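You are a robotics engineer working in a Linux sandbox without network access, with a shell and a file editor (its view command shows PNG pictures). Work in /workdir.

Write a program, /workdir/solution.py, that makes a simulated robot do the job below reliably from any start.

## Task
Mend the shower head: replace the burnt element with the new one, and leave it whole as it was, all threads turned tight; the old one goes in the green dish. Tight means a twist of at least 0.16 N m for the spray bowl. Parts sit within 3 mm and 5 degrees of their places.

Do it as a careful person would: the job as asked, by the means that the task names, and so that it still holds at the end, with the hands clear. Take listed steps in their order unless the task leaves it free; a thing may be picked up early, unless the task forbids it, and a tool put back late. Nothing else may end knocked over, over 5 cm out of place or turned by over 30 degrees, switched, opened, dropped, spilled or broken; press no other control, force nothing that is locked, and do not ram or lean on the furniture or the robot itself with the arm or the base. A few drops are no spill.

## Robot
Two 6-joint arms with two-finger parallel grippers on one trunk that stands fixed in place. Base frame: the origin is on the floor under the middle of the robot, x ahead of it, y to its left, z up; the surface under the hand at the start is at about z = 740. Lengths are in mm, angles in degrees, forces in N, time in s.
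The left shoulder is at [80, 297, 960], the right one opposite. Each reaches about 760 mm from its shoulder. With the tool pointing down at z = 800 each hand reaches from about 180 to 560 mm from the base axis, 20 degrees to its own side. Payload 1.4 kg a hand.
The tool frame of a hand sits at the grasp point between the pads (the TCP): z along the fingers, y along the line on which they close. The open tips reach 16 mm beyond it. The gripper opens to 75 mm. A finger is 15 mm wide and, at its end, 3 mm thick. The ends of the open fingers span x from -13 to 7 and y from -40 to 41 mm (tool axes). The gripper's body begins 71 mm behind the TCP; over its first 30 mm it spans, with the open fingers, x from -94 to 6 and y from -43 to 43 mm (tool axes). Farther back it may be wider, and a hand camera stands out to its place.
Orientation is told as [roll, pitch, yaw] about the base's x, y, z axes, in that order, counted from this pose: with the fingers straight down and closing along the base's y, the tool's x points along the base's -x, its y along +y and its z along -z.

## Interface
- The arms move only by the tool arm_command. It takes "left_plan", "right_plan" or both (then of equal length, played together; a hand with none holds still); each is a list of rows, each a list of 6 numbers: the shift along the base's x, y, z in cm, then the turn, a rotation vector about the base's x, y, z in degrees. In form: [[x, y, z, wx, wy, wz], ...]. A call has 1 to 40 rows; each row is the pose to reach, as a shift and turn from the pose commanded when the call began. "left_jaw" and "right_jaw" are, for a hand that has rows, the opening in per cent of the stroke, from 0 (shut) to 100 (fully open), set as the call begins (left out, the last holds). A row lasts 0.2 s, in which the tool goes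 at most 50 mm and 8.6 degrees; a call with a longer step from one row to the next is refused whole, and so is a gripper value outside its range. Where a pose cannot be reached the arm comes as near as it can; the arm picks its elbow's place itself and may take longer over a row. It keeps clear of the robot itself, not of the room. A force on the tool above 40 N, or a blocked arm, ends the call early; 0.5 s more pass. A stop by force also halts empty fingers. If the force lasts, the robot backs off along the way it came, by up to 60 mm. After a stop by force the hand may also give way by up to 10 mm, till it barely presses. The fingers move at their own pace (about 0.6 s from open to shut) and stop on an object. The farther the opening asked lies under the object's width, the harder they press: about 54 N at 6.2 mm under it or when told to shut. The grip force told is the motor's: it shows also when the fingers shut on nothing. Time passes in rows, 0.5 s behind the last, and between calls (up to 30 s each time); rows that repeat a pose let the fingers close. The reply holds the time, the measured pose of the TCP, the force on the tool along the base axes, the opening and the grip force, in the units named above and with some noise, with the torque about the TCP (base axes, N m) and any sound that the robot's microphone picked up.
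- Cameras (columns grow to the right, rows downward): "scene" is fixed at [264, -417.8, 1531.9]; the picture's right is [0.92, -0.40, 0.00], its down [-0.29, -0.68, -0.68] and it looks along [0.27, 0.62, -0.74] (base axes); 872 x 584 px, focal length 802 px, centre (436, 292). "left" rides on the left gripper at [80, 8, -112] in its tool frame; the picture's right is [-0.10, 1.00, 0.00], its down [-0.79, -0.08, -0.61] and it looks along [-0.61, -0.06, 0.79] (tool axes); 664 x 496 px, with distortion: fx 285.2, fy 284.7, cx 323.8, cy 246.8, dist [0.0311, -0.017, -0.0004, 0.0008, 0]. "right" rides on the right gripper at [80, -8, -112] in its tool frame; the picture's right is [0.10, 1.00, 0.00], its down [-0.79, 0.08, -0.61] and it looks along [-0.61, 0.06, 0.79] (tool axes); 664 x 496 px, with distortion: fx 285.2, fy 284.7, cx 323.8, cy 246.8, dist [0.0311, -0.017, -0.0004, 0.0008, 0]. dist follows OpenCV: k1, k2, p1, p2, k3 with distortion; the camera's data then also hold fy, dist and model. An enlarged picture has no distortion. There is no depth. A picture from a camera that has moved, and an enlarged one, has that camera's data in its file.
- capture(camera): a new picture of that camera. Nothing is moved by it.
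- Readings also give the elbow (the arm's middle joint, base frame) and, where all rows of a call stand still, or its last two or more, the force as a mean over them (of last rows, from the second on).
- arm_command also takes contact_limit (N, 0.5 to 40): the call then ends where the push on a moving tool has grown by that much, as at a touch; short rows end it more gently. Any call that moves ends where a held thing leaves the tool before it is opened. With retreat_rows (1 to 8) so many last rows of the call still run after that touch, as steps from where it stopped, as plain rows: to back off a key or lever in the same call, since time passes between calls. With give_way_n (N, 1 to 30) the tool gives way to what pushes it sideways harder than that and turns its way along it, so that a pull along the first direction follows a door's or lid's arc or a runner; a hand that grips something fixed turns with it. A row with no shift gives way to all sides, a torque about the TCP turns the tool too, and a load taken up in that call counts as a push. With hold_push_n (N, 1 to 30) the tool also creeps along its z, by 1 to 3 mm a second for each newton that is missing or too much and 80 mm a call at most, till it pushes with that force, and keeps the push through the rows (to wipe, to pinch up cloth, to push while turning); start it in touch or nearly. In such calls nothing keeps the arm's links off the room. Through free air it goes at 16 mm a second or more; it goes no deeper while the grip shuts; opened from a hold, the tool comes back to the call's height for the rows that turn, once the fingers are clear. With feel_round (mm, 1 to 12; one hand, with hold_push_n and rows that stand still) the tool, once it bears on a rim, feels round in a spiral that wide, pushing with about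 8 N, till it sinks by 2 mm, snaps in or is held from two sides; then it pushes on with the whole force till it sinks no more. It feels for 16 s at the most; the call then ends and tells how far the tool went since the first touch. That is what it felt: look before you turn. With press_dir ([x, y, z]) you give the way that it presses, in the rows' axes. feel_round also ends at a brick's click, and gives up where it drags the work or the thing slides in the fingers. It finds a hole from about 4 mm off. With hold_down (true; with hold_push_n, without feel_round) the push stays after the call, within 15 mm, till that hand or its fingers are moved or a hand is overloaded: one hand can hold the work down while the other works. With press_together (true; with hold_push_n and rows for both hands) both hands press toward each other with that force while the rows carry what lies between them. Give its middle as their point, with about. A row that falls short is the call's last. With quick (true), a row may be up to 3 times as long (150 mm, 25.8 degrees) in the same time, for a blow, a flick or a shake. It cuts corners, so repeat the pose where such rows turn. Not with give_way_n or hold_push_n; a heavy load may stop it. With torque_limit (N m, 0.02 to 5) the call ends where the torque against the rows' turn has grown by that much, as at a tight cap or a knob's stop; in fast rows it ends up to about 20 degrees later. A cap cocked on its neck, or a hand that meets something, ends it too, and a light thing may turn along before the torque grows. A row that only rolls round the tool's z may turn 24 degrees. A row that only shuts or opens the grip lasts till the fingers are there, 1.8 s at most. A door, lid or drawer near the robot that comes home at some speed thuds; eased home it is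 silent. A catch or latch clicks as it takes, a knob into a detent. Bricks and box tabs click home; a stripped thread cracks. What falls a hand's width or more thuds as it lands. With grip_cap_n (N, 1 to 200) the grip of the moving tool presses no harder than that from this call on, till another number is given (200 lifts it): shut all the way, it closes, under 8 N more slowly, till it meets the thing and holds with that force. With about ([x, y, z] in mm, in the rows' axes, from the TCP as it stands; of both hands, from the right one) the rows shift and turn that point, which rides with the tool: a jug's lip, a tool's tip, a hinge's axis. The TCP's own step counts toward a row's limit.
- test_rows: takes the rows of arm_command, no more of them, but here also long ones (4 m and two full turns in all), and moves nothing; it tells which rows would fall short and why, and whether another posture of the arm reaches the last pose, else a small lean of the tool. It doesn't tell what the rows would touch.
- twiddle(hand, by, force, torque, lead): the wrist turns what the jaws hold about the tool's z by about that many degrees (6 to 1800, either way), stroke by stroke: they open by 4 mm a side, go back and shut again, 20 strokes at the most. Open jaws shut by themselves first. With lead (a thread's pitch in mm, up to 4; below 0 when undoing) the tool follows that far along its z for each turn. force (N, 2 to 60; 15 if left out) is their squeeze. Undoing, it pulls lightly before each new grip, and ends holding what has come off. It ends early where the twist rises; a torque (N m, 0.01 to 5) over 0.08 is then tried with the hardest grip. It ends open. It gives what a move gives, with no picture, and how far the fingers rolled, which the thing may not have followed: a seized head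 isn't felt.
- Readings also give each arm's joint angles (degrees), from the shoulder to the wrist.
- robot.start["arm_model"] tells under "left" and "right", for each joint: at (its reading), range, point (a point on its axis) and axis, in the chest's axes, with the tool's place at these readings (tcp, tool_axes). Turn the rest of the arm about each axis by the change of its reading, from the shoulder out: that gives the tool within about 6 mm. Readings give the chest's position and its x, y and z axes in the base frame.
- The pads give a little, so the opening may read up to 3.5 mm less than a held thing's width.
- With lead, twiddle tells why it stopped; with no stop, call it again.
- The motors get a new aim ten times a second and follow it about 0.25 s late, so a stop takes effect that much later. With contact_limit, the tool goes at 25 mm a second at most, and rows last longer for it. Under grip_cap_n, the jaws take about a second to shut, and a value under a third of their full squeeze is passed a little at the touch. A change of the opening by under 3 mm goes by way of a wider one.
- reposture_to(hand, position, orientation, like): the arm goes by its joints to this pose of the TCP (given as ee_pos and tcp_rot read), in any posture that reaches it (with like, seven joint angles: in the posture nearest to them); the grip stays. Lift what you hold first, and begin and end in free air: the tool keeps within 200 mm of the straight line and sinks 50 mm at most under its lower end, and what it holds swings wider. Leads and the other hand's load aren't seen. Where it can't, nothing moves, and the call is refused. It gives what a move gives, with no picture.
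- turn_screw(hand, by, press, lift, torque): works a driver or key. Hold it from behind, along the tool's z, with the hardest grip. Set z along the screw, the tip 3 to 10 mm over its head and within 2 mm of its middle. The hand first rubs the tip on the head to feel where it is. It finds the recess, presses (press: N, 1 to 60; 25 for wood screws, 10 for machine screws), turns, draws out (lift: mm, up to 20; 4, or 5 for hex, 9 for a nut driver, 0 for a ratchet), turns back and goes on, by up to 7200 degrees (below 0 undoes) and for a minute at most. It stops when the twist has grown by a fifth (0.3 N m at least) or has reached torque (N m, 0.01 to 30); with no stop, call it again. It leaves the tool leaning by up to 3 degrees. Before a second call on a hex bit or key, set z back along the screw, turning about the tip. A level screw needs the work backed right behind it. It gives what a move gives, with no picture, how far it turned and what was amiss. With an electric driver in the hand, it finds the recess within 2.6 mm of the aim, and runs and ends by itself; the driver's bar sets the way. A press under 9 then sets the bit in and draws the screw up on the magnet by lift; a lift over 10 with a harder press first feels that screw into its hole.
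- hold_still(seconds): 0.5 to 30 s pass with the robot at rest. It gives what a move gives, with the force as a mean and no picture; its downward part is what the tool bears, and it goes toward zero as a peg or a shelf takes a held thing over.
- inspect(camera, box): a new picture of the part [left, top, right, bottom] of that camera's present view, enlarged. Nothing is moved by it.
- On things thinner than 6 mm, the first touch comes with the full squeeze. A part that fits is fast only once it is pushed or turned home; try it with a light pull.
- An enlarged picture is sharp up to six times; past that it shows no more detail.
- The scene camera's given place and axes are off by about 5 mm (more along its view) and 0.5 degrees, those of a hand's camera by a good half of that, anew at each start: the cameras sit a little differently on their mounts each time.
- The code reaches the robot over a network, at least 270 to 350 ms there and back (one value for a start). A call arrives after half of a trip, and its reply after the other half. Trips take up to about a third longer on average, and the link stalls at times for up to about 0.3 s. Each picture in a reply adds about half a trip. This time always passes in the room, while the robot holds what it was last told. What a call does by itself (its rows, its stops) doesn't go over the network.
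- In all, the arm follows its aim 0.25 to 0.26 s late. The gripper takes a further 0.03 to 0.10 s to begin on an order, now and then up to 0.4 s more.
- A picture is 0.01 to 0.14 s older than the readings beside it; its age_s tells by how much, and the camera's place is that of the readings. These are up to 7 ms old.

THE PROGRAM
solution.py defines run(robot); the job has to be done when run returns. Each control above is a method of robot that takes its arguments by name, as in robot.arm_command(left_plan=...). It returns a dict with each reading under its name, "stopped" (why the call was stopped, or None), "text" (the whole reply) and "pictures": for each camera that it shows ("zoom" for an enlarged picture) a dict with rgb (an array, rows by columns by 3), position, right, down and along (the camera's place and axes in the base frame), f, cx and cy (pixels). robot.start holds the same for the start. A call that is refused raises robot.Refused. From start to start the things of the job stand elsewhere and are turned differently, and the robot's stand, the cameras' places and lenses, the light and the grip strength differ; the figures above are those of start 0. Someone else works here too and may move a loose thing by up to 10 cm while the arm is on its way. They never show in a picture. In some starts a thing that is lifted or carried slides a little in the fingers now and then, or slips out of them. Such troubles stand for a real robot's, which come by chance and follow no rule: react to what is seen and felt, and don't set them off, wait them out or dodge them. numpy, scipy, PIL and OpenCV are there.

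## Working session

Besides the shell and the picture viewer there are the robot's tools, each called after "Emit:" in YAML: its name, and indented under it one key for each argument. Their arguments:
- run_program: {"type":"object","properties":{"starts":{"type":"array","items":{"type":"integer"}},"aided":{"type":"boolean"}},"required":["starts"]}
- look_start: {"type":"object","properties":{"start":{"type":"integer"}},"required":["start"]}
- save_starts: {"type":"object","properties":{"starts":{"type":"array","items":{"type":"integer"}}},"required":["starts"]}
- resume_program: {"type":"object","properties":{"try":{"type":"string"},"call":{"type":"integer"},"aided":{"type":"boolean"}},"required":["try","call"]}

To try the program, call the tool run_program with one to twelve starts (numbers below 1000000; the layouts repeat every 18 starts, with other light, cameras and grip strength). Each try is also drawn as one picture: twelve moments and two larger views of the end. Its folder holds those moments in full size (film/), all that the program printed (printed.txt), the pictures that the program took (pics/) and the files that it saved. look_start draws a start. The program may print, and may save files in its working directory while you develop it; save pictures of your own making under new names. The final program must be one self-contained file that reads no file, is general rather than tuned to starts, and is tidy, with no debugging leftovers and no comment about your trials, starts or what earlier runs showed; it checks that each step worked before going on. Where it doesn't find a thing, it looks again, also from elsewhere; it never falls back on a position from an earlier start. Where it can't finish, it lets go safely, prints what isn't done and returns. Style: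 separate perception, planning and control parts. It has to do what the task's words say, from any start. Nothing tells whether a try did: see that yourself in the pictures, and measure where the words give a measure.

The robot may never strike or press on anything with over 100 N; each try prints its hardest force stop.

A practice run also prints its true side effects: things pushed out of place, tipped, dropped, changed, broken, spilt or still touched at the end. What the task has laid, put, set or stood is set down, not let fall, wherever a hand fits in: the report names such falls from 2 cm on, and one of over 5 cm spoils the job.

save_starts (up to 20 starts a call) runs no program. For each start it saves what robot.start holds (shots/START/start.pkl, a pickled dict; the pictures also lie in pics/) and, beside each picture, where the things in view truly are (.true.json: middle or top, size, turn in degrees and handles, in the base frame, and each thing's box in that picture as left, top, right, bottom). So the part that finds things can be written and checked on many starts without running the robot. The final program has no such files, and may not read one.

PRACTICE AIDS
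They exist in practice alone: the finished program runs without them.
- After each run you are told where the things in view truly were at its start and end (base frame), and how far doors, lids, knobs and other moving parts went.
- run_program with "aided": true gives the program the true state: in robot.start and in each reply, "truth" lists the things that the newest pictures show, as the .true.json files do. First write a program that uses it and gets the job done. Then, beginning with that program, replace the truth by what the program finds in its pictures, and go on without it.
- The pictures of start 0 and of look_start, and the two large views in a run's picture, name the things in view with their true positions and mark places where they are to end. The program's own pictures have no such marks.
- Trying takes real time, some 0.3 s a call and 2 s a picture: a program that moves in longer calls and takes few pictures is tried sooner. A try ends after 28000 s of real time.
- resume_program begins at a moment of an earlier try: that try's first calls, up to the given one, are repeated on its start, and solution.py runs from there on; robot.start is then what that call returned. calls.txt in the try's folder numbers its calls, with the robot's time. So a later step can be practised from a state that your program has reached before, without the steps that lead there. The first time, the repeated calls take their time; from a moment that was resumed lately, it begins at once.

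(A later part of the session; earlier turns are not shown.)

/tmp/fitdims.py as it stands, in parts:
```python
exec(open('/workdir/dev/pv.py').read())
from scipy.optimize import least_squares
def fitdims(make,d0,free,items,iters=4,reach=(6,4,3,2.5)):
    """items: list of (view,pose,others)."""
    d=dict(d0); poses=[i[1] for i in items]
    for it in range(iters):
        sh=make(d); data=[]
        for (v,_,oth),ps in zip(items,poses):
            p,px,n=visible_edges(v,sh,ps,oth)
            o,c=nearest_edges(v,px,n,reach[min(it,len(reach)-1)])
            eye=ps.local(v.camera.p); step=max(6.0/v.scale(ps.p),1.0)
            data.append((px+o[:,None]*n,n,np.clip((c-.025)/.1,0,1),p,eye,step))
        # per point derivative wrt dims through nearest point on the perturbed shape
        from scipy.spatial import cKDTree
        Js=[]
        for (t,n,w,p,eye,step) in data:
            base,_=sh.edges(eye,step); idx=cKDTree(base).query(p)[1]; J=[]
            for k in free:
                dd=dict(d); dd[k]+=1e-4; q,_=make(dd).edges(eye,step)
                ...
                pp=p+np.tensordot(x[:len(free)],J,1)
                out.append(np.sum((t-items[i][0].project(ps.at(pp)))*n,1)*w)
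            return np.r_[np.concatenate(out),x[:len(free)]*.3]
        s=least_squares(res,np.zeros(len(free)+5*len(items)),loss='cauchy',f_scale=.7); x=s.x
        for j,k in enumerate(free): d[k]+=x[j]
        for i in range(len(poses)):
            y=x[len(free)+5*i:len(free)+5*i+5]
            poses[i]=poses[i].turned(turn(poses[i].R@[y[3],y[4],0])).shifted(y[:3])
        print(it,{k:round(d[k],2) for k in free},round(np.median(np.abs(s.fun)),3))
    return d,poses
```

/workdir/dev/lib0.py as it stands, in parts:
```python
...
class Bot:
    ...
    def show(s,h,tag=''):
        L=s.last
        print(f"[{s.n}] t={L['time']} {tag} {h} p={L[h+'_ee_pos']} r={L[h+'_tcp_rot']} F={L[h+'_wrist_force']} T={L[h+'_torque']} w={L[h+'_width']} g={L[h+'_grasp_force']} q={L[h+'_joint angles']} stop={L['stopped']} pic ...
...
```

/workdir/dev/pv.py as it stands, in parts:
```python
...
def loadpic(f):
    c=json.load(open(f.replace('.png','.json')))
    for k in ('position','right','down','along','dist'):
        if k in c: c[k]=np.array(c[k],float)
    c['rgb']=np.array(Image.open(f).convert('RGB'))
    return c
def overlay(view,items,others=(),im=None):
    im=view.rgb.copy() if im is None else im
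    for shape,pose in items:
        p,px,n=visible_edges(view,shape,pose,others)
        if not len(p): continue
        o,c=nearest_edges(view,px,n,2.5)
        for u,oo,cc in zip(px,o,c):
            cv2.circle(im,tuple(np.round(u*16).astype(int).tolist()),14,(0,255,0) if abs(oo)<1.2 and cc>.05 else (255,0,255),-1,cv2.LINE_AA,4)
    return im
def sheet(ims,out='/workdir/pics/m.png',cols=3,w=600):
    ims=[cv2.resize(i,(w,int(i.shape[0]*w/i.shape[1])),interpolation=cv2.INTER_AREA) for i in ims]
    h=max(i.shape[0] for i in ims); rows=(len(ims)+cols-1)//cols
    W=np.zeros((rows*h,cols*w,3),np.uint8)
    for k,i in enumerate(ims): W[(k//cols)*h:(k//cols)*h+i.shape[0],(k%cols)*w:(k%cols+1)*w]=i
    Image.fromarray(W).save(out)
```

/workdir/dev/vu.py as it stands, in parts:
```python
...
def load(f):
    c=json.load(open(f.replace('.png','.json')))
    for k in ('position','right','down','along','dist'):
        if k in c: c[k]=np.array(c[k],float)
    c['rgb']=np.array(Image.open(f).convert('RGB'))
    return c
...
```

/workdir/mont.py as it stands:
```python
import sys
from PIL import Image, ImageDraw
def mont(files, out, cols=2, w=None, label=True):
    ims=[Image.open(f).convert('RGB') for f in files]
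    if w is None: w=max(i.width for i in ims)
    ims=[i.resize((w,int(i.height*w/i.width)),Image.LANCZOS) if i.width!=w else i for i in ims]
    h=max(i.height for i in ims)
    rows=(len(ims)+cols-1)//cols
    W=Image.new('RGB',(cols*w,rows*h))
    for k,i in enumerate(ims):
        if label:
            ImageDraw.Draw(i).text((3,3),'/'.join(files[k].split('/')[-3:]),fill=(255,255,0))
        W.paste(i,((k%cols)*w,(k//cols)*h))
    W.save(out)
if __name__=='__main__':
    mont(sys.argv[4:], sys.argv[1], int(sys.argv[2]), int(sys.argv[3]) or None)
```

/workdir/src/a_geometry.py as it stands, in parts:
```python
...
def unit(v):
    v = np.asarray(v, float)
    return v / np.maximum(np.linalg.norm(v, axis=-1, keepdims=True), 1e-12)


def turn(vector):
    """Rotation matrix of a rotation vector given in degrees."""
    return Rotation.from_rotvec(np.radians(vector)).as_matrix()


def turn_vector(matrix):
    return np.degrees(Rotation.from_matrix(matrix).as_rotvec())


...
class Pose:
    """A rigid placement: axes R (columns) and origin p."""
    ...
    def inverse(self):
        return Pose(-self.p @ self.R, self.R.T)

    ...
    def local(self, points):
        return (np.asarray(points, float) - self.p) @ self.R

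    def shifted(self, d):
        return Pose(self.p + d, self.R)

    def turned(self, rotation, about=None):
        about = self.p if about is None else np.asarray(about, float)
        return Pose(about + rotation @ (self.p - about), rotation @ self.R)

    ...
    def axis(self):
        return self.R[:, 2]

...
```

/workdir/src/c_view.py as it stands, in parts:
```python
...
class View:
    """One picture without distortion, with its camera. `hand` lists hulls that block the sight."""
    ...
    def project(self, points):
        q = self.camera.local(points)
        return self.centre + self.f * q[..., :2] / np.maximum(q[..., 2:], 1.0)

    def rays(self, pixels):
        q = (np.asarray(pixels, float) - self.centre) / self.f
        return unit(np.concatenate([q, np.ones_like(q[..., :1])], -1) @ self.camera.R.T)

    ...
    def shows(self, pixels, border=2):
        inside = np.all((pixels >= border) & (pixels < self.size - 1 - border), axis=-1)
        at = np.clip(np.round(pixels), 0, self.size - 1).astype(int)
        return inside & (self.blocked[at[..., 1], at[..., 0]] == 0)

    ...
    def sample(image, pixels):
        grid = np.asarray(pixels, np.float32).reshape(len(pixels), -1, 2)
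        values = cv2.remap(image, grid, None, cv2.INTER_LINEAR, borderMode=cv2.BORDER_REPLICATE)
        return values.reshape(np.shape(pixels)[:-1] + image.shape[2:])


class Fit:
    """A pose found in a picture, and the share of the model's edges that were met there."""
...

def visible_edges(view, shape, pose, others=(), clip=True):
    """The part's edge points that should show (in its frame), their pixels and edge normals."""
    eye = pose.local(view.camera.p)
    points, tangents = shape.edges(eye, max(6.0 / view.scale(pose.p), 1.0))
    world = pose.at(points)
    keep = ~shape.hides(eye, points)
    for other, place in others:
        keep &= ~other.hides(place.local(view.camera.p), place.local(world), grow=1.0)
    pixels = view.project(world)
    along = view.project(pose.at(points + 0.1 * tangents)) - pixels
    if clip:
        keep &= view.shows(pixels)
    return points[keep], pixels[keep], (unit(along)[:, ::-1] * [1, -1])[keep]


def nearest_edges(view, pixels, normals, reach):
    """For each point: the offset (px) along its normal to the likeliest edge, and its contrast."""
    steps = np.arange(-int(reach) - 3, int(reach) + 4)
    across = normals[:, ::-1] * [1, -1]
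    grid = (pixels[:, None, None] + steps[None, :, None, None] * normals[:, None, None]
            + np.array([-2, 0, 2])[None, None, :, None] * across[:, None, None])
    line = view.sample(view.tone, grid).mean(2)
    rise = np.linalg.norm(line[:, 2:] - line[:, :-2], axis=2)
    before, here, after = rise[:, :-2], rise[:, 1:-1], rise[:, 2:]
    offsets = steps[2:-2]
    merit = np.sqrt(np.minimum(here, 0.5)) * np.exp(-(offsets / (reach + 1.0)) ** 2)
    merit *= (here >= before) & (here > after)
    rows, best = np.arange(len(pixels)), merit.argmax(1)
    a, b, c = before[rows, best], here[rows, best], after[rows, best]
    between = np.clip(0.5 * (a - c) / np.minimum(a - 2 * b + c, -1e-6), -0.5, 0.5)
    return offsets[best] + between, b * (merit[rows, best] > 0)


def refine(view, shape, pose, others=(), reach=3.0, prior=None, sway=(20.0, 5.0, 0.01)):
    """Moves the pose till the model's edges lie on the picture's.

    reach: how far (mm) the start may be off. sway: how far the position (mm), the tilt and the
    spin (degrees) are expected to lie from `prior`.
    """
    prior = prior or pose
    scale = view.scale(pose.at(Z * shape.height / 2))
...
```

View /workdir/pics/m.png

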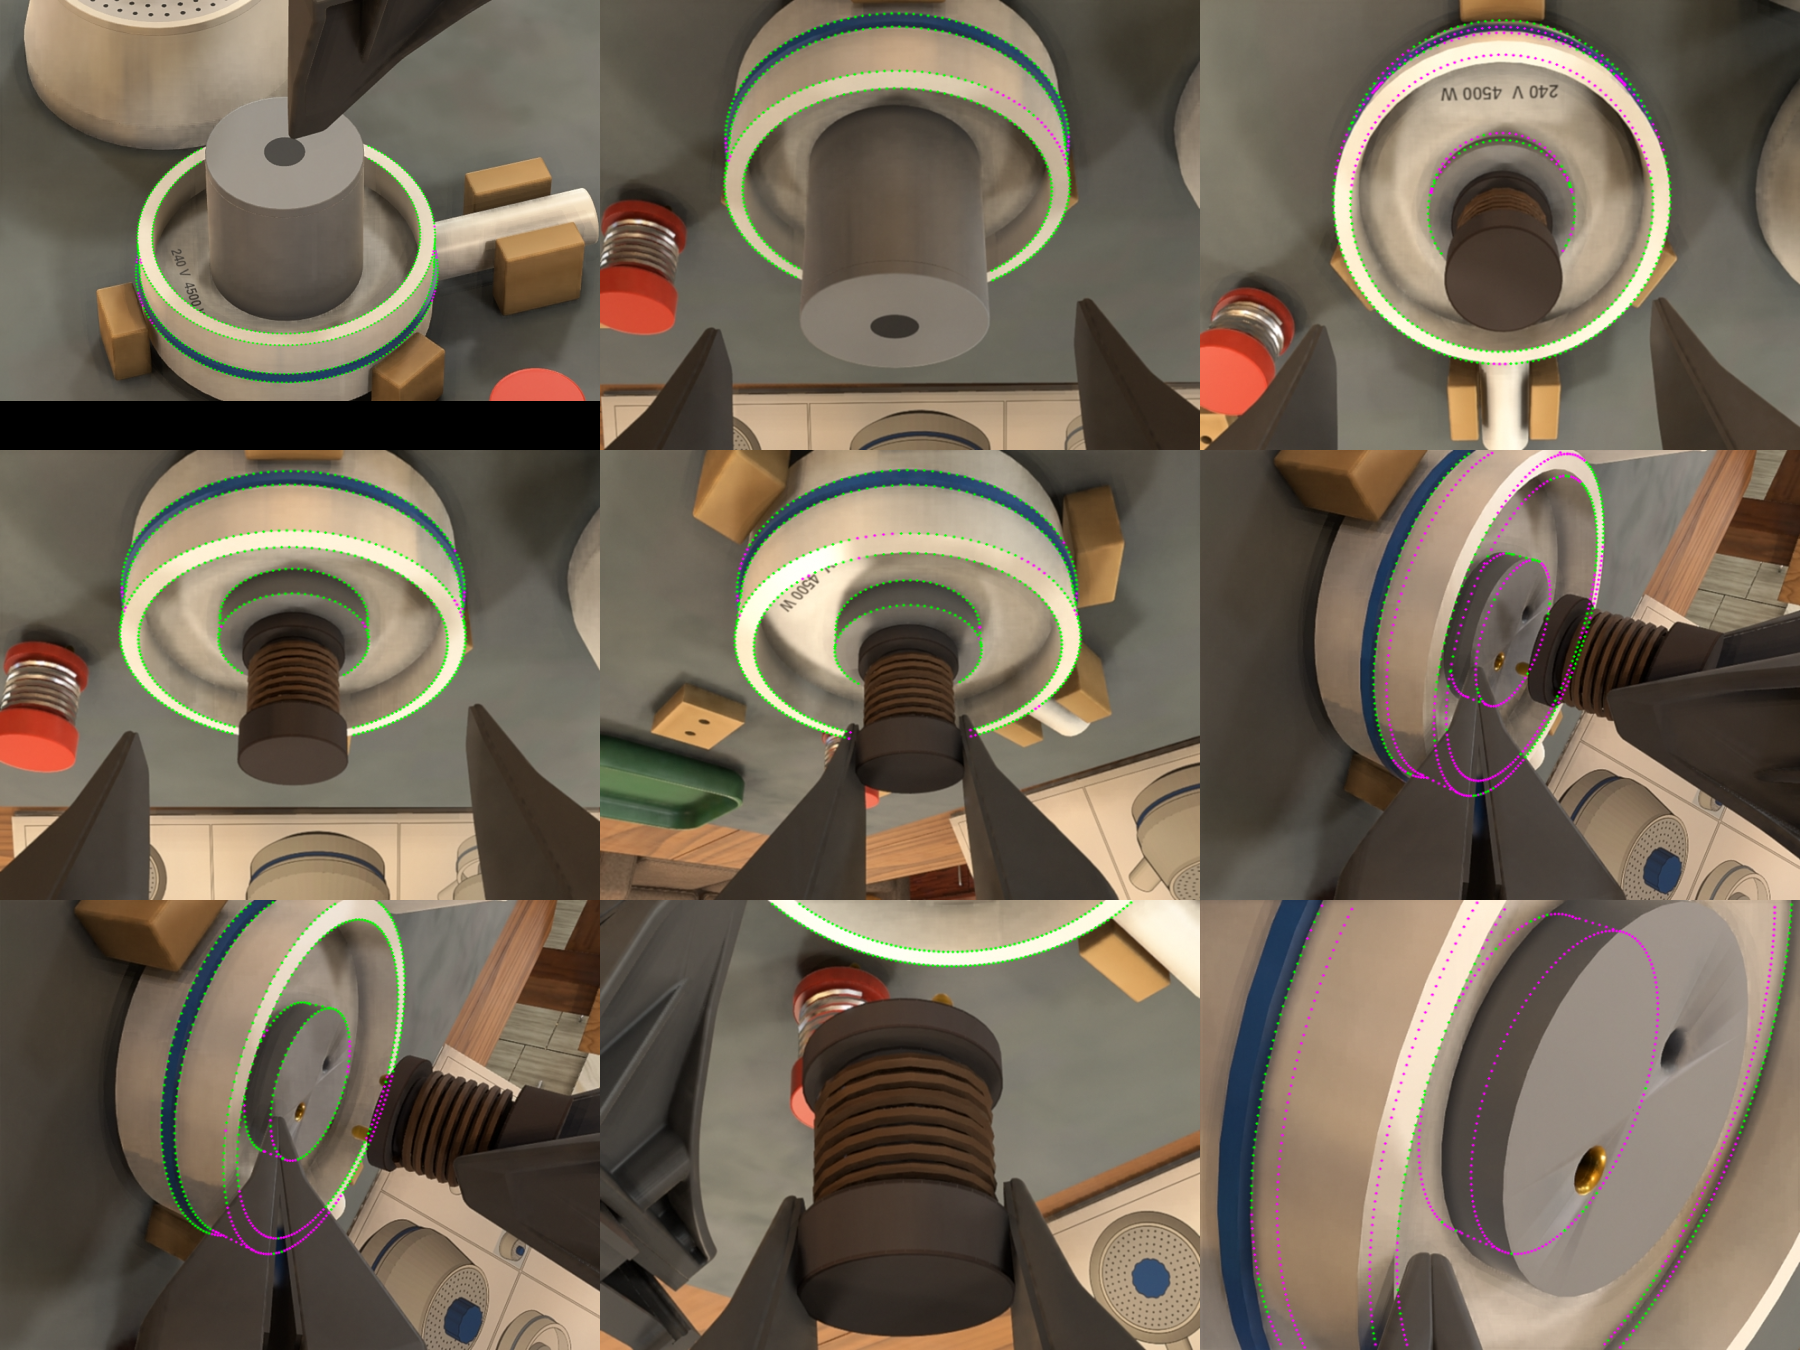

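```bash
cd /workdir; cat > src/b_models.py <<'EOF'


# ======================================================================================
# Models: the shapes of the parts and of the hand
# ======================================================================================

ANY, INWARD, OUTWARD, ABOVE, BELOW = (0, 0), (-1, 0), (1, 0), (0, 1), (0, -1)


def ring(r, h, lighter=ANY, y=0.0):
    """A circular edge; `lighter` is the side on which it looks lighter."""
    return r, h, lighter, y


def wall(r0, h0, r1, h1, lighter=ANY, y=0.0):
    """A round wall, of which the two sides of the outline show."""
    return r0, h0, r1, h1, lighter, y


class Shape:
    """A round part, in its own frame: origin at the middle of its foot, z along its axis.

    profile: its cut as (radius, height) corners, which hides what lies behind it.
    lines: straight edges, as (one end, other end, direction of the lighter side).
    """

    def __init__(self, profile=(), rings=(), walls=(), lines=()):
        self.profile = np.array(profile, float).reshape(-1, 2)
        self.rings, self.walls = list(rings), list(walls)
        self.lines = np.array(lines, float).reshape(-1, 3, 3)
        self.radius, self.height = self.profile.max(0) if len(self.profile) else (0.0, 0.0)

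    def extended(self, rings=(), walls=(), lines=()):
        return Shape(self.profile, self.rings + list(rings), self.walls + list(walls), [*self.lines, *lines])

    def edges(self, eye, step):
        """Point, tangent and lighter side along all edges, as seen from `eye` (part's frame)."""
        found = []
        for r, h, (out, up), y in self.rings:
            a = np.linspace(0, 2 * np.pi, max(20, int(2 * np.pi * r / step)), endpoint=False)
            radial = np.stack([np.cos(a), np.sin(a), 0 * a], 1)
            found.append((r * radial + [0, y, h], np.cross(Z, radial), out * radial + up * Z))
        lines = list(self.lines)
        for r0, h0, r1, h1, (out, _), y in self.walls:
            away = np.hypot(eye[0], eye[1] - y)
            cosine = (r0 + (r1 - r0) * (eye[2] - h0) / (h1 - h0)) / max(away, 1e-6)
            if abs(cosine) < 0.98:
                for side in (-1, 1):
                    a = np.arctan2(eye[1] - y, eye[0]) + side * np.arccos(cosine)
                    radial = np.array([np.cos(a), np.sin(a), 0])
                    lines.append((r0 * radial + [0, y, h0], r1 * radial + [0, y, h1], out * radial))
        for a, b, lighter in lines:
            n = max(3, int(np.linalg.norm(b - a) / step))
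            points = a + np.outer((np.arange(n) + 0.5) / n, b - a)
            found.append((points, np.tile(unit(b - a), (n, 1)), np.tile(lighter, (n, 1))))
        return [np.concatenate(column) for column in zip(*found)]

    def hides(self, eye, points, grow=0.0):
        """Which points this part hides from `eye` (both in the part's frame)."""
        ray = points - eye
        end = 1 - 2.0 / np.linalg.norm(ray, axis=1)
        hidden = np.zeros(len(points), bool)
        profile = self.profile + [grow - 0.15, 0]
        with np.errstate(divide="ignore", invalid="ignore"):
            for (r0, h0), (r1, h1) in zip(profile[:-1], profile[1:]):
                if h0 == h1:
                    t = (h0 - eye[2]) / ray[:, 2]
                    r = np.linalg.norm(eye[:2] + t[:, None] * ray[:, :2], axis=1)
                    hidden |= (t > 0) & (t < end) & (r >= min(r0, r1) - grow) & (r <= max(r0, r1))
                    continue
                slope = (r1 - r0) / (h1 - h0)
                r_eye, r_ray = r0 + slope * (eye[2] - h0), slope * ray[:, 2]
                a = ray[:, 0] ** 2 + ray[:, 1] ** 2 - r_ray ** 2
                b = ray[:, :2] @ eye[:2] - r_eye * r_ray
                root = np.sqrt(b * b - a * (eye[:2] @ eye[:2] - r_eye ** 2))
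                for t in ((-b - root) / a, (-b + root) / a):
                    h = eye[2] + t * ray[:, 2]
                    hidden |= (t > 0) & (t < end) & (h >= min(h0, h1) - grow) & (h <= max(h0, h1) + grow)
        return hidden
EOF
python3 - <<'EOF'
s=open('/workdir/src/c_view.py').read()
i=s.index('def visible_edges')
s=s[:i]+'''def visible_edges(view, shape, pose, others=(), clip=True):
    """The part's edge points that should show (in its frame) with their pixels and normals.

    Where the lighter side is known (`signed`), the normal points to it.
    """
    eye = pose.local(view.camera.p)
    points, tangents, lighter = shape.edges(eye, max(6.0 / view.scale(pose.p), 0.5))
    world = pose.at(points)
    keep = ~shape.hides(eye, points)
    for other, place in others:
        keep &= ~other.hides(place.local(view.camera.p), place.local(world), grow=1.0)
    pixels = view.project(world)
    normals = unit(view.project(pose.at(points + 0.1 * tangents)) - pixels)[:, ::-1] * [1, -1]
    side = np.sum((view.project(pose.at(points + 0.1 * lighter)) - pixels) * normals, 1)
    normals[side < 0] *= -1
    if clip:
        keep &= view.shows(pixels)
    return points[keep], pixels[keep], normals[keep], np.any(lighter != 0, 1)[keep]


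def nearest_edges(view, pixels, normals, signed, reach):
    """For each point: the offset (px) along its normal to the likeliest edge, and its contrast."""
    steps = np.arange(-int(reach) - 3, int(reach) + 4)
    across = normals[:, ::-1] * [1, -1]
    grid = (pixels[:, None, None] + steps[None, :, None, None] * normals[:, None, None]
            + np.array([-2, 0, 2])[None, None, :, None] * across[:, None, None])
    line = view.sample(view.tone, grid).mean(2)
    change = line[:, 2:] - line[:, :-2]
    rise = np.linalg.norm(change, axis=2)
    before, here, after = rise[:, :-2], rise[:, 1:-1], rise[:, 2:]
    offsets = steps[2:-2]
    merit = np.sqrt(np.minimum(here, 0.5)) * np.exp(-(offsets / (reach + 1.0)) ** 2)
    merit *= (here >= before) & (here > after) & (~signed[:, None] | (change[:, 1:-1].sum(2) > 0))
    rows, best = np.arange(len(pixels)), merit.argmax(1)
    a, b, c = before[rows, best], here[rows, best], after[rows, best]
    between = np.clip(0.5 * (a - c) / np.minimum(a - 2 * b + c, -1e-6), -0.5, 0.5)
    return offsets[best] + between, b * (merit[rows, best] > 0)


def solve_pose(view, pose, points, targets, normals, trust, spread, prior, sway):
    """Moves the pose so that its points meet their target pixels, along the given normals.

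    sway: how far the position (mm), the tilt and the spin (degrees) may lie from `prior`.
    Returns the pose and what each point misses by (px).
    """
    stiffness = 1.0 / np.array([sway[0]] * 3 + [sway[1], sway[1], sway[2]]) ** 2
    middle = Z * points[:, 2].mean()
    for _ in range(3):
        world = pose.at(points)
        miss = np.sum((targets - view.project(world)) * normals, 1)
        q = view.camera.local(world)
        pull = np.column_stack([normals, -np.sum(normals * q[:, :2], 1) / q[:, 2]]) * (view.f / q[:, 2:])
        pull = pull @ view.camera.R.T @ pose.R
        slope = np.hstack([pull, np.radians(np.cross(points - middle, pull))])
        weight = trust / (1 + (miss / spread) ** 2) ** 2 / 4.0
        drift = np.r_[pose.local(prior.at(middle)) - middle, turn_vector(pose.R.T @ prior.R)]
        step = np.linalg.solve(slope.T @ (slope * weight[:, None]) + np.diag(stiffness),
                               slope.T @ (weight * miss) + stiffness * drift)
        pose = pose.turned(turn(pose.R @ step[3:]), pose.at(middle)).shifted(pose.R @ step[:3])
    return pose, np.sum((targets - view.project(pose.at(points))) * normals, 1)


def refine(view, shape, pose, others=(), reach=3.0, prior=None, sway=(20.0, 5.0, 0.01)):
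    """Moves the pose, which may be `reach` mm off, till the model's edges lie on the picture's."""
    prior = prior or pose
    scale = view.scale(pose.at(Z * shape.height / 2))
    fit = Fit(pose)
    for span in np.geomspace(max(reach * scale, 3.0), 2.5, 6):
        points, pixels, normals, signed = visible_edges(view, shape, pose, others)
        if len(points) < 12:
            return Fit(pose)
        offsets, contrast = nearest_edges(view, pixels, normals, signed, span)
        trust = np.clip((contrast - 0.025) / 0.1, 0, 1)
        pose, miss = solve_pose(view, pose, points, pixels + offsets[:, None] * normals, normals,
                                trust, 0.3 * span, prior, sway)
        met = trust * (np.abs(miss) < max(1.0, 0.3 * scale))
        fit = Fit(pose, float(met.mean()), float(met.sum()))
    return fit


def edge_maps(view, shrink):
    """How strongly an edge shows at or next to each pixel, for 16 directions of its lighter side."""
    tone = cv2.resize(view.tone, None, fx=1 / shrink, fy=1 / shrink, interpolation=cv2.INTER_AREA)
    gx, gy = (cv2.Sobel(tone, cv2.CV_32F, *order) / 4 for order in ((1, 0), (0, 1)))
    xx, xy, yy = (gx * gx).sum(2), (gx * gy).sum(2), (gy * gy).sum(2)
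    strength = np.clip((np.sqrt(xx + yy) - 0.03) / 0.2, 0, 1)
    strength *= 1 - cv2.resize(view.blocked, tone.shape[1::-1], interpolation=cv2.INTER_NEAREST)
    direction = 0.5 * np.arctan2(2 * xy, xx - yy)
    gx, gy = gx.sum(2), gy.sum(2)
    maps = []
    for a in np.arange(16) * np.pi / 8:
        match = strength * np.cos(direction - a) ** 8 * (gx * np.cos(a) + gy * np.sin(a) > 0)
        match = cv2.GaussianBlur(cv2.dilate(match.astype(np.float32), np.ones((3, 3))), (0, 0), 0.8)
        maps.append(match - 0.5 * cv2.blur(match, (15, 15)))
    return maps + [np.maximum(maps[k], maps[k - 8]) for k in range(16)]


def search(view, shape, guesses, reach, others=(), keep=4):
    """Slides the outline of each guessed pose over the picture; returns the best poses."""
    centre = guesses[0].at(Z * shape.height / 2)
    shrink = max(1.0, view.scale(centre) * max(shape.radius, 20) / 45)
    n = int(np.clip(reach * view.scale(centre) / shrink, 2, 150))
    maps = [np.pad(m, 2 * n) for m in edge_maps(view, shrink)]
    found = []
    for guess in guesses:
        _, pixels, normals, signed = visible_edges(view, shape, guess, others, clip=False)
        cells = np.round((pixels + 0.5) / shrink - 0.5).astype(int) + n
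        bins = np.round(np.arctan2(normals[:, 1], normals[:, 0]) * 8 / np.pi).astype(int) % 16 + 16 * ~signed
        score = np.zeros((2 * n + 1, 2 * n + 1), np.float32)
        for (x, y), k in zip(cells, bins):
            window = maps[k][max(y, 0):y + 2 * n + 1, max(x, 0):x + 2 * n + 1]
            if min(x, y) >= 0 and window.shape == score.shape:
                score += window
        score /= max(len(cells), 1)
        middle = guess.at(Z * shape.height / 2)
        sight = middle - view.camera.p
        for _ in range(2):
            y, x = np.unravel_index(score.argmax(), score.shape)
            ray = view.rays(view.project(middle) + shrink * np.array([x - n, y - n]))
            moved = guess.shifted(ray * view.f / view.scale(middle) / (ray @ view.camera.axis) - sight)
            found.append((float(score[y, x]), moved))
            score[max(y - 4, 0):y + 5, max(x - 4, 0):x + 5] = -1
    found.sort(key=lambda item: -item[0])
    return [pose for _, pose in found[:keep]]


def locate(view, shape, guess, reach, others=(), sway=(20.0, 5.0, 0.01)):
    """Finds a part that lies within `reach` mm of the guess."""
    sight = unit(guess.at(Z * shape.height / 2) - view.camera.p)
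    depths = np.linspace(-1, 1, 5) * min(reach, 15.0)
    starts = search(view, shape, [guess.shifted(sight * d) for d in depths], reach, others)
    fits = [refine(view, shape, start, others, 3.0, guess, sway) for start in starts]
    best = max(fits, key=lambda fit: fit.count)
    return refine(view, shape, best.pose, others, 1.5, guess, sway)
'''
open('/workdir/src/c_view.py','w').write(s)
s=open('/workdir/dev/pv.py').read()
s=s.replace("p,px,n=visible_edges","p,px,n,sg=visible_edges").replace("nearest_edges(view,px,n,2.5)","nearest_edges(view,px,n,sg,2.5)")
open('/workdir/dev/pv.py','w').write(s)
s=open('/tmp/fitdims.py').read()
s=s.replace("p,px,n=visible_edges","p,px,n,sg=visible_edges").replace("nearest_edges(v,px,n,","nearest_edges(v,px,n,sg,").replace("base,_=","base,_,_=").replace("q,_=","q,_,_=").replace("ps.p),1.0)","ps.p),0.5)").replace("round(d[k],2)","round(float(d[k]),2)")
open('/workdir/dev/fitdims.py','w').write(s)
EOF
cat > /tmp/a.py <<'EOF'
exec(open('/workdir/dev/fitdims.py').read())
def housing(d):
    g=type('o',(),d)
    return Shape([(0,0),(g.rw,0),(g.rw,g.h1),(g.ro,g.h1),(g.ro,g.H),(g.ri,g.H),(g.ri,g.fl),(g.rb,g.fl),(g.rb,g.hb),(0,g.hb)],
      rings=[ring(g.ro,g.H,INWARD),ring(g.ri,g.H,OUTWARD),ring(g.rb,g.hb),ring(g.rb,g.fl,OUTWARD),ring(g.r1,g.h1,(1,-1)),ring(g.r2,g.h2,ABOVE)],walls=[wall(g.ro,g.h2,g.ro,g.H,INWARD),wall(g.rb,g.fl,g.rb,g.hb,OUTWARD)])
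d=dict(ro=52,ri=46.8,H=45,fl=30,rb=23.4,hb=39,r1=53.4,r2=52.,h1=27.2,h2=30.2,rw=52)
def element(d):
    g=type('o',(),d)
    return Shape([(0,g.a),(g.r,g.a),(g.r,g.b),(g.rc,g.b),(g.rc,g.c),(16,g.c),(16,49),(0,49)],rings=[ring(g.r,g.a),ring(g.r,g.b),ring(16,g.c),ring(g.rt,49)],walls=[wall(g.r,g.a,g.r,g.b),wall(16,g.c,16,49)])
e=dict(r=16,a=8,b=13,rc=14,c=36.5,rt=15.8)
El=element(e)
Ch=Shape([(0,0),(27,0),(27,56),(0,56)],rings=[ring(27,0),ring(27,56),ring(7,56,OUTWARD)],walls=[wall(27,0,27,56)])
items=[];eit=[]
for f,inner in [('007_start15/pics/064',Ch),('007_start15/pics/065',Ch),('007_start15/pics/067',Ch),('008_start15/pics/091',El),('008_start15/pics/094',El),('010_start15/pics/103',El),('010_start15/pics/119',None),('010_start15/pics/123',None),('011_start15/pics/142',None),('011_start15/pics/130',None)]:
    v=View(loadpic(f'/workdir/runs/{f}_zoom.png'))
    oth=[]
    if inner is not None:
        ip=Pose([475,190,782 if inner is Ch else 783])
        fi=locate(v,inner,ip,15); oth=[(inner,fi.pose)]
        if inner is El: eit.append((v,fi.pose,[]))
    t=time.time()
    fh=locate(v,housing(d),Pose([475,190,752]),20,oth)
    print(f,fh.pose.p,fh.pose.axis*57.3,round(fh.share,2),round(time.time()-t,2))
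    items.append((v,fh.pose,oth))
d,poses=fitdims(housing,d,['ri','fl','rb','hb','r1','r2','h1','h2'],items,3)
sheet([overlay(v,[(housing(d),p)],o) for (v,_,o),p in zip(items,poses)][1:],w=600)
EOF
python3 /tmp/a.py
```

```text
007_start15/pics/064 [473.79 189.35 754.34] [ 1.13  0.26 57.29] 0.81 0.47
007_start15/pics/065 [467.79 185.   747.18] [ 0.13  0.14 57.3 ] 0.92 0.57
007_start15/pics/067 [475.08 190.43 752.13] [ 0.59 -2.68 57.23] 0.87 0.47
008_start15/pics/091 [474.21 190.04 754.41] [ 1.09  0.2  57.29] 0.82 0.53
008_start15/pics/094 [475.22 189.87 752.14] [ 0.56 -2.68 57.23] 0.92 0.54
010_start15/pics/103 [480.68 190.67 752.36] [-1.38 -2.   57.25] 0.89 0.52
010_start15/pics/119 [471.97 200.05 760.8 ] [-4.24  0.46 57.14] 0.66 0.48
010_start15/pics/123 [472.04 200.13 760.88] [-4.24  0.45 57.14] 0.7 0.52
011_start15/pics/142 [468.55 199.82 751.88] [ 1.18 -1.05 57.28] 0.6 0.46
011_start15/pics/130 [474.87 200.02 757.31] [ 0.84  0.17 57.29] 0.38 0.69
0 {'ri': 46.79, 'fl': 30.05, 'rb': 23.43, 'hb': 38.95, 'r1': 53.14, 'r2': 52.0, 'h1': 26.8, 'h2': 30.18} 0.14
1 {'ri': 46.79, 'fl': 30.04, 'rb': 23.43, 'hb': 38.93, 'r1': 53.12, 'r2': 52.0, 'h1': 26.77, 'h2': 30.17} 0.124
2 {'ri': 46.79, 'fl': 30.03, 'rb': 23.42, 'hb': 38.92, 'r1': 53.12, 'r2': 52.0, 'h1': 26.77, 'h2': 30.17} 0.119
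```

View /workdir/pics/m.png

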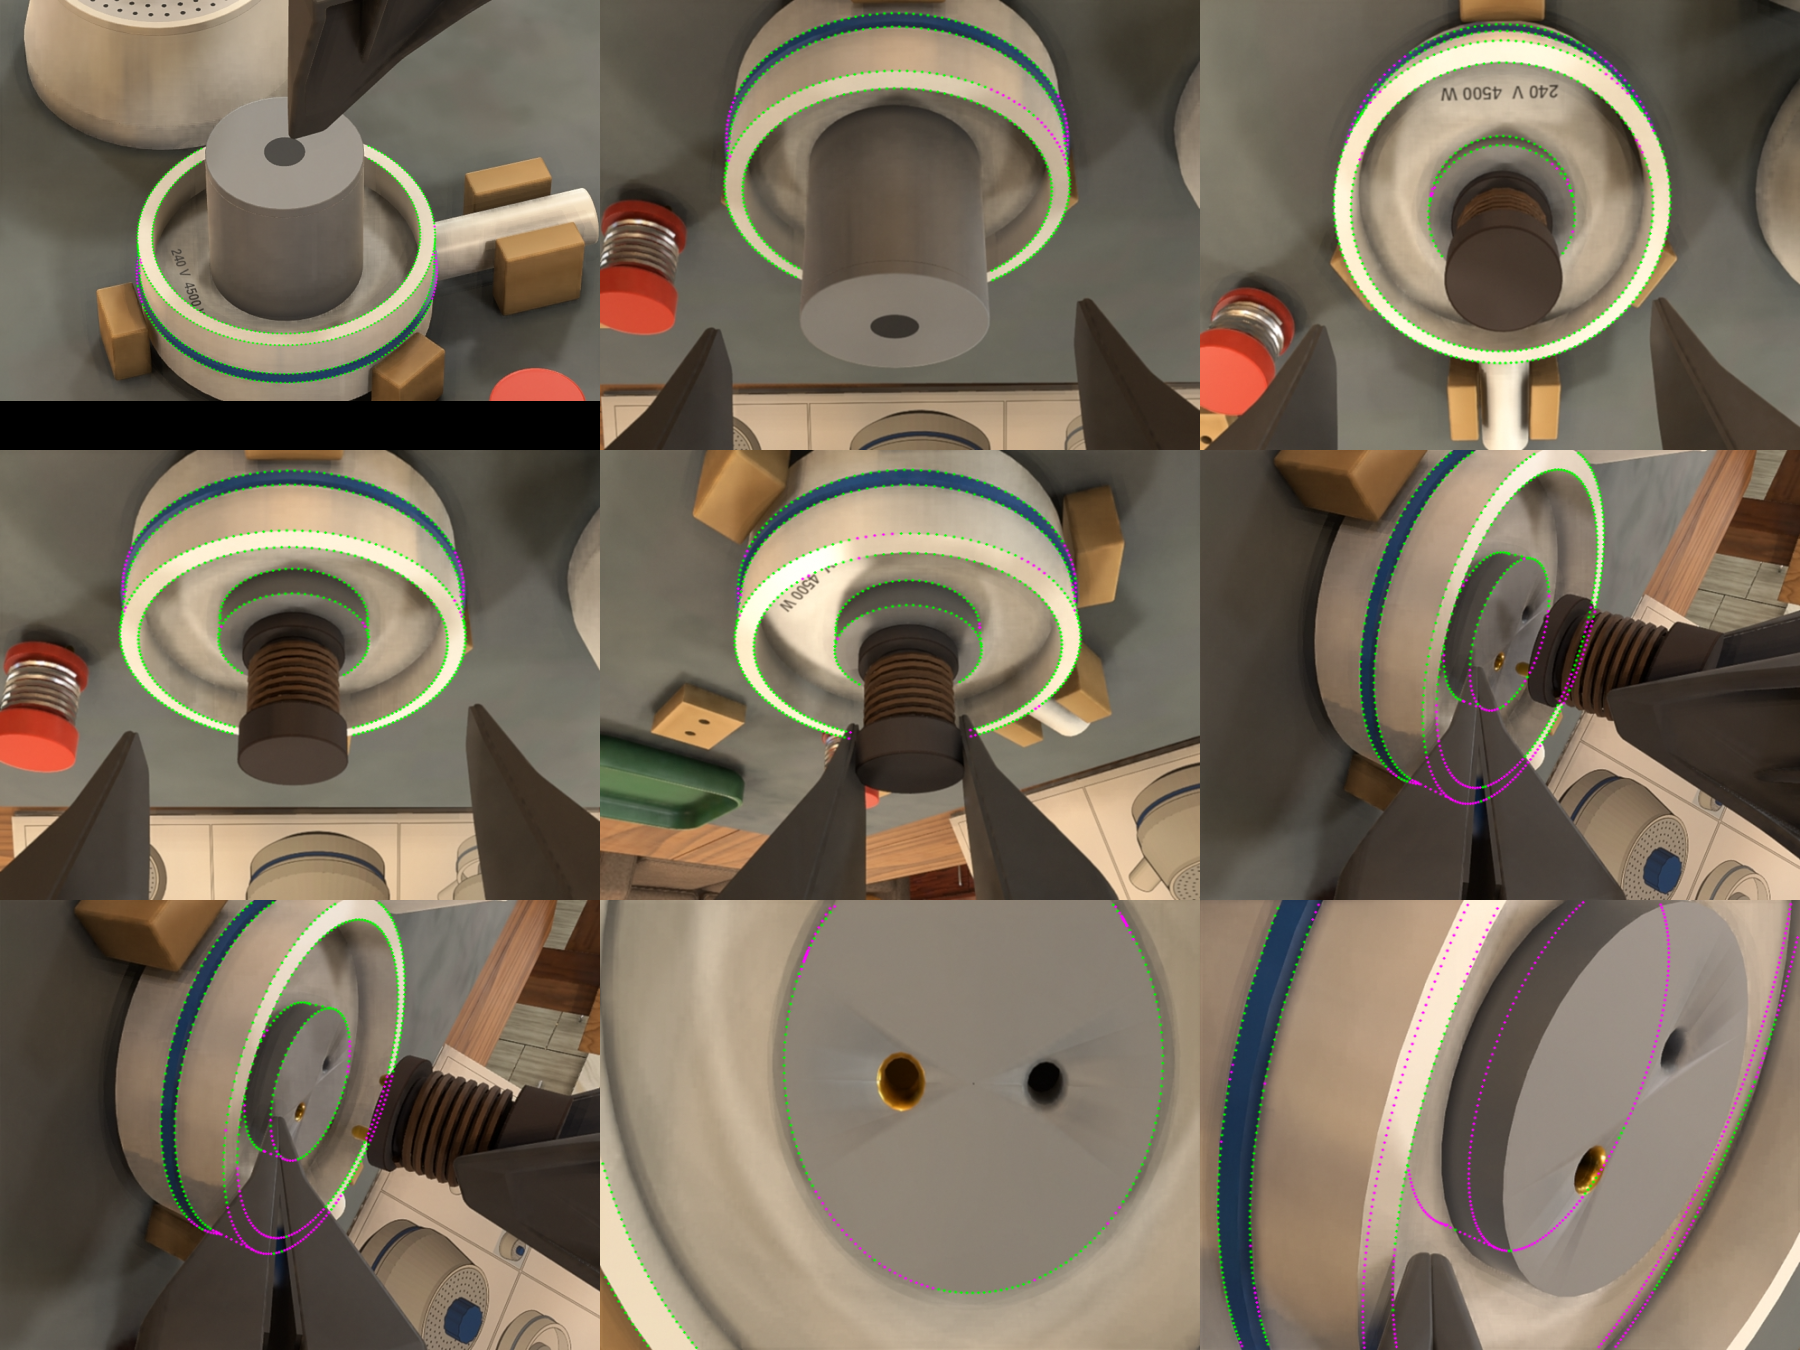

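```bash
cd /workdir; ls runs/003_start15/pics runs/004_start15/pics runs/005_start15/pics runs/006_start15/pics | grep -v json | tr '\n' ' '; python3 mont.py pics/m.png 4 450 runs/012_start15/pics/0{05,06,10,14,15,17,21,26,31,36,44}_zoom.png runs/011_start15/pics/1{29,34,38}_zoom.png runs/007_start15/pics/053_zoom.png runs/008_start15/pics/076_zoom.png
```

```text
runs/003_start15/pics: 000_left.png 000_right.png 000_scene.png 003_left.png 007_left.png 008_zoom.png 009_zoom.png 010_scene.png  runs/004_start15/pics: 000_left.png 000_right.png 000_scene.png 006_zoom.png 008_zoom.png 012_zoom.png 015_zoom.png 016_zoom.png 019_zoom.png 020_zoom.png 023_zoom.png 024_zoom.png  runs/005_start15/pics: 025_zoom.png 028_zoom.png  runs/006_start15/pics: 026_zoom.png 029_zoom.png 033_zoom.png 037_zoom.png 041_zoom.png 043_zoom.png 045_zoom.png 047_zoom.png 049_zoom.png 051_zoom.png 052_zoom.png 
```

View /workdir/pics/m.png

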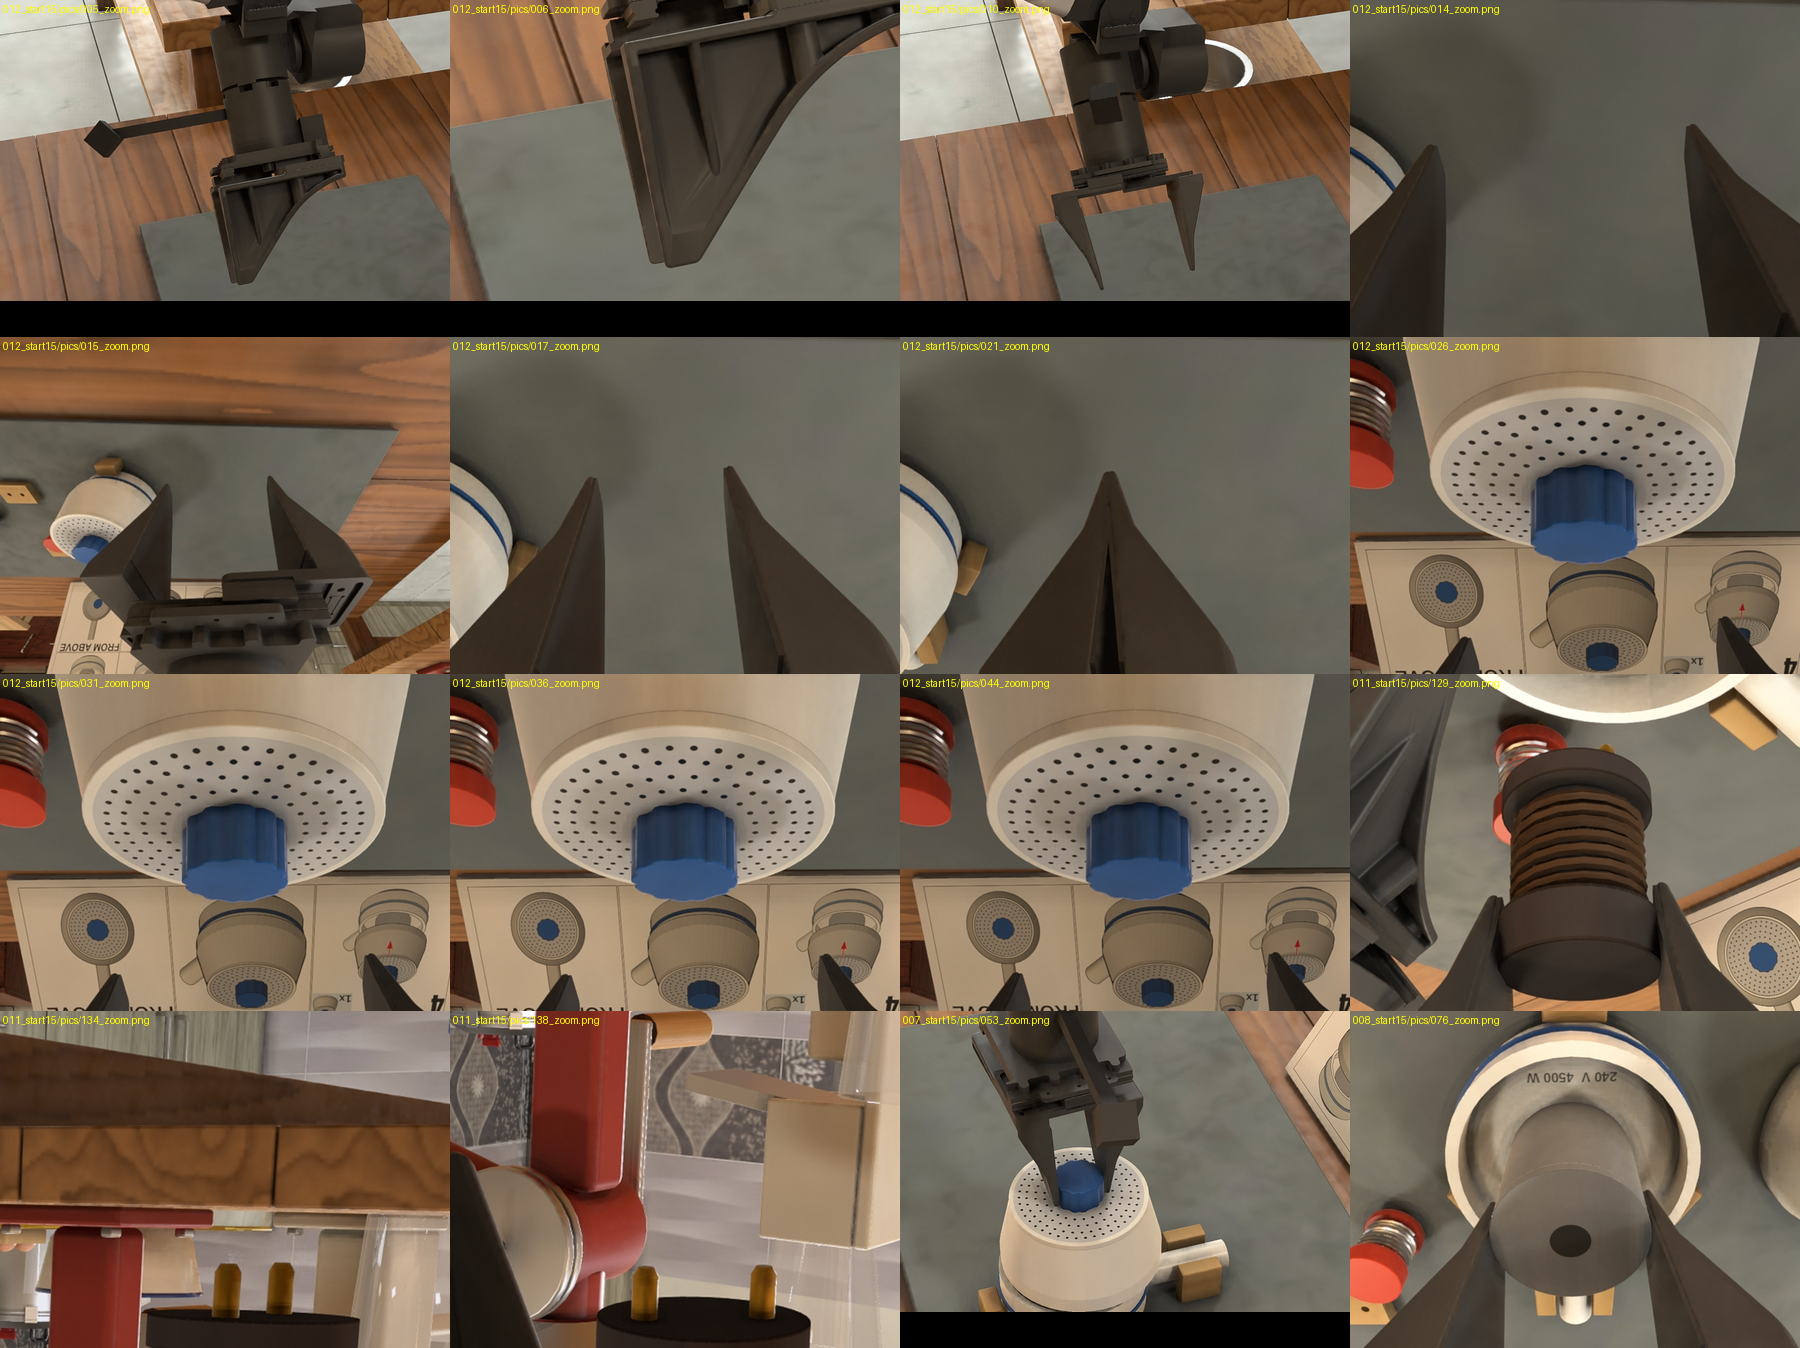

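```bash
cd /workdir; cat >> dev/pv.py <<'EOF'
def tool_of(r,h='left'):
    return Pose(r[h+'_ee_pos'],Rotation.from_euler('xyz',r[h+'_tcp_rot'],degrees=True).as_matrix()@FINGERS_DOWN)
def shot(k): return pickle.load(open(f'/workdir/shots/{k}/start.pkl','rb'))
def logof(run):
    return {e[0]:e for e in pickle.load(open(f'/workdir/runs/{run}/log.pkl','rb'))}
EOF
cat > /tmp/a.py <<'EOF'
exec(open('/workdir/dev/pv.py').read())
for k in range(18):
    s=shot(k); p=s['pictures']['left']; v=View(p); m=tool_of(s).inverse()@v.camera
    print(k,m.p,m.axis,round(p['f'],1),round(p['cx'],1),round(p['cy'],1),s['left_width'],s['left_ee_pos'],s['right_ee_pos'],s['chest position'])
L=logof('012_start15')
for n in (14,15,17,18,21,22): print(n,L[n][1],L[n][2],L[n][3].get('left_width'),L[n-1][3].get('left_width'), list(L[n][3]))
EOF
python3 /tmp/a.py
```

```text
0 [  80.38    7.26 -112.03] [-0.61 -0.06  0.79] 285.2 323.8 246.8 75.3 [305.9, 250.9, 1031.3] [272.3, -23.0, 982.4] [0.0, -0.1, 960.1]
1 [  79.89    8.43 -111.57] [-0.61 -0.06  0.79] 285.2 323.8 246.8 74.9 [323.7, 229.6, 981.5] [269.4, -51.5, 981.7] [0.1, 0.0, 960.0]
2 [  79.58    8.32 -111.86] [-0.61 -0.06  0.79] 285.2 323.8 246.8 75.1 [304.1, 255.6, 981.6] [274.1, 15.4, 981.9] [0.1, -0.1, 960.0]
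3 [  79.62    8.62 -112.12] [-0.61 -0.06  0.79] 285.2 323.8 246.8 74.9 [252.7, 471.0, 980.8] [264.8, -74.3, 1010.6] [-0.0, 0.0, 959.9]
4 [  80.4     7.17 -111.88] [-0.61 -0.06  0.79] 285.2 323.8 246.8 75.1 [318.1, 235.2, 1025.8] [262.3, -77.5, 982.2] [-0.0, 0.0, 960.1]
5 [  80.19    7.43 -111.85] [-0.61 -0.06  0.79] 285.2 323.8 246.8 75.1 [340.3, 372.1, 981.6] [273.6, 7.8, 982.8] [0.1, 0.1, 960.1]
6 [  79.72    7.62 -112.08] [-0.61 -0.06  0.79] 285.2 323.8 246.8 74.9 [201.0, 516.7, 980.6] [271.2, -35.3, 982.2] [0.0, -0.1, 960.0]
7 [  79.68    7.06 -112.01] [-0.61 -0.06  0.79] 285.2 323.8 246.8 75.1 [338.8, 204.1, 982.0] [270.4, -38.7, 982.2] [0.0, -0.0, 960.0]
8 [  80.54    7.02 -112.04] [-0.61 -0.06  0.79] 285.2 323.8 246.8 75.2 [236.4, 488.0, 980.7] [262.2, -76.9, 982.2] [-0.2, -0.1, 960.0]
9 [  79.49    7.79 -111.87] [-0.61 -0.06  0.79] 285.2 323.8 246.8 74.9 [333.5, 215.2, 981.6] [266.3, -68.9, 981.7] [0.1, 0.1, 960.0]
10 [  79.2    8.  -112.3] [-0.61 -0.06  0.79] 285.2 323.8 246.8 74.8 [339.2, 205.2, 981.4] [272.4, -20.5, 982.7] [-0.0, 0.2, 960.0]
11 [  80.42    8.31 -112.04] [-0.61 -0.06  0.79] 285.2 323.8 246.8 74.9 [232.0, 491.0, 980.3] [316.6, -106.0, 982.2] [-0.1, 0.0, 960.0]
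12 [  80.97    8.12 -112.03] [-0.61 -0.06  0.79] 285.2 323.8 246.8 75.2 [303.3, 255.5, 1022.4] [273.5, -10.9, 982.3] [-0.0, 0.1, 960.0]
13 [  80.69    7.   -112.3 ] [-0.61 -0.06  0.79] 285.2 323.8 246.8 75.0 [283.9, 178.1, 1008.8] [264.1, -74.1, 981.7] [-0.1, 0.1, 960.1]
14 [  79.79    7.1  -111.58] [-0.61 -0.06  0.79] 285.2 323.8 246.8 75.0 [258.4, 87.6, 1029.2] [299.2, -146.8, 982.2] [-0.0, -0.1, 960.0]
15 [  79.38    7.76 -111.99] [-0.61 -0.06  0.79] 285.2 323.8 246.8 75.1 [326.6, 222.5, 981.6] [268.9, -59.5, 981.8] [0.0, -0.1, 959.9]
16 [  79.29    7.79 -112.13] [-0.61 -0.06  0.79] 285.2 323.8 246.8 75.2 [325.3, 371.9, 981.5] [273.5, -5.4, 982.4] [0.1, -0.1, 960.0]
17 [  79.89    7.43 -111.8 ] [-0.61 -0.06  0.79] 285.2 323.8 246.8 74.8 [314.4, 314.2, 1026.5] [271.2, -32.6, 982.4] [0.1, -0.1, 959.7]
14 inspect {'camera': 'left', 'box': [200, 130, 460, 330]} None 37.8 ['stopped', 'text', '2.50 times; it has an f, cx and cy of its own', 'truth']
15 inspect {'camera': 'left', 'box': [0, 0, 664, 496]} None None ['stopped', 'text', '0.99 times; it has an f, cx and cy of its own', 'truth']
17 inspect {'camera': 'left', 'box': [200, 130, 460, 330]} None 0.1 ['stopped', 'text', '2.50 times; it has an f, cx and cy of its own', 'truth']
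18 inspect {'camera': 'left', 'box': [0, 0, 664, 496]} None None ['stopped', 'text', '0.99 times; it has an f, cx and cy of its own', 'truth']
21 inspect {'camera': 'left', 'box': [175, 35, 445, 238]} None 74.9 ['stopped', 'text', '2.47 times; it has an f, cx and cy of its own', 'truth']
22 arm_command {'left_plan': [[0.0, 0.3, 0.7, 0.0, 0.0, 1.5], [0.0, 0.6, 1.4, 0.0, 0.0, 3.0], [0.0, 0.6, 1.4, 0.0, 0.0, 3.0], [0.0, 0.45, 1.05, 0.0, 0.0, 2.25], [0.0, 0.3, 0.7, 0.0, 0.0, 1.5], [0.0, 0.15, 0.35, 0.0, 0.0, 0.75], [0.0, 0.0, 0.0, 0.0, 0.0, 0.0], [0.0, 0.0, 0.0, 0.0, 0.0, 0.0]]} 74.9 None ['stopped', 'text', 'time', 'left_ee_pos', 'left_tcp_rot', 'left_wrist_force', 'left_torque', 'left_width', 'left_grasp_force', 'left_joint angles', 'left_elbow', 'right_ee_pos', 'right_tcp_rot', 'right_wrist_force', 'right_torque', 'right_width', 'right_grasp_force', 'right_joint angles', 'right_elbow', "left joints allow a turn about the tool's z of", 'chest position', 'chest axes', 'truth']
```

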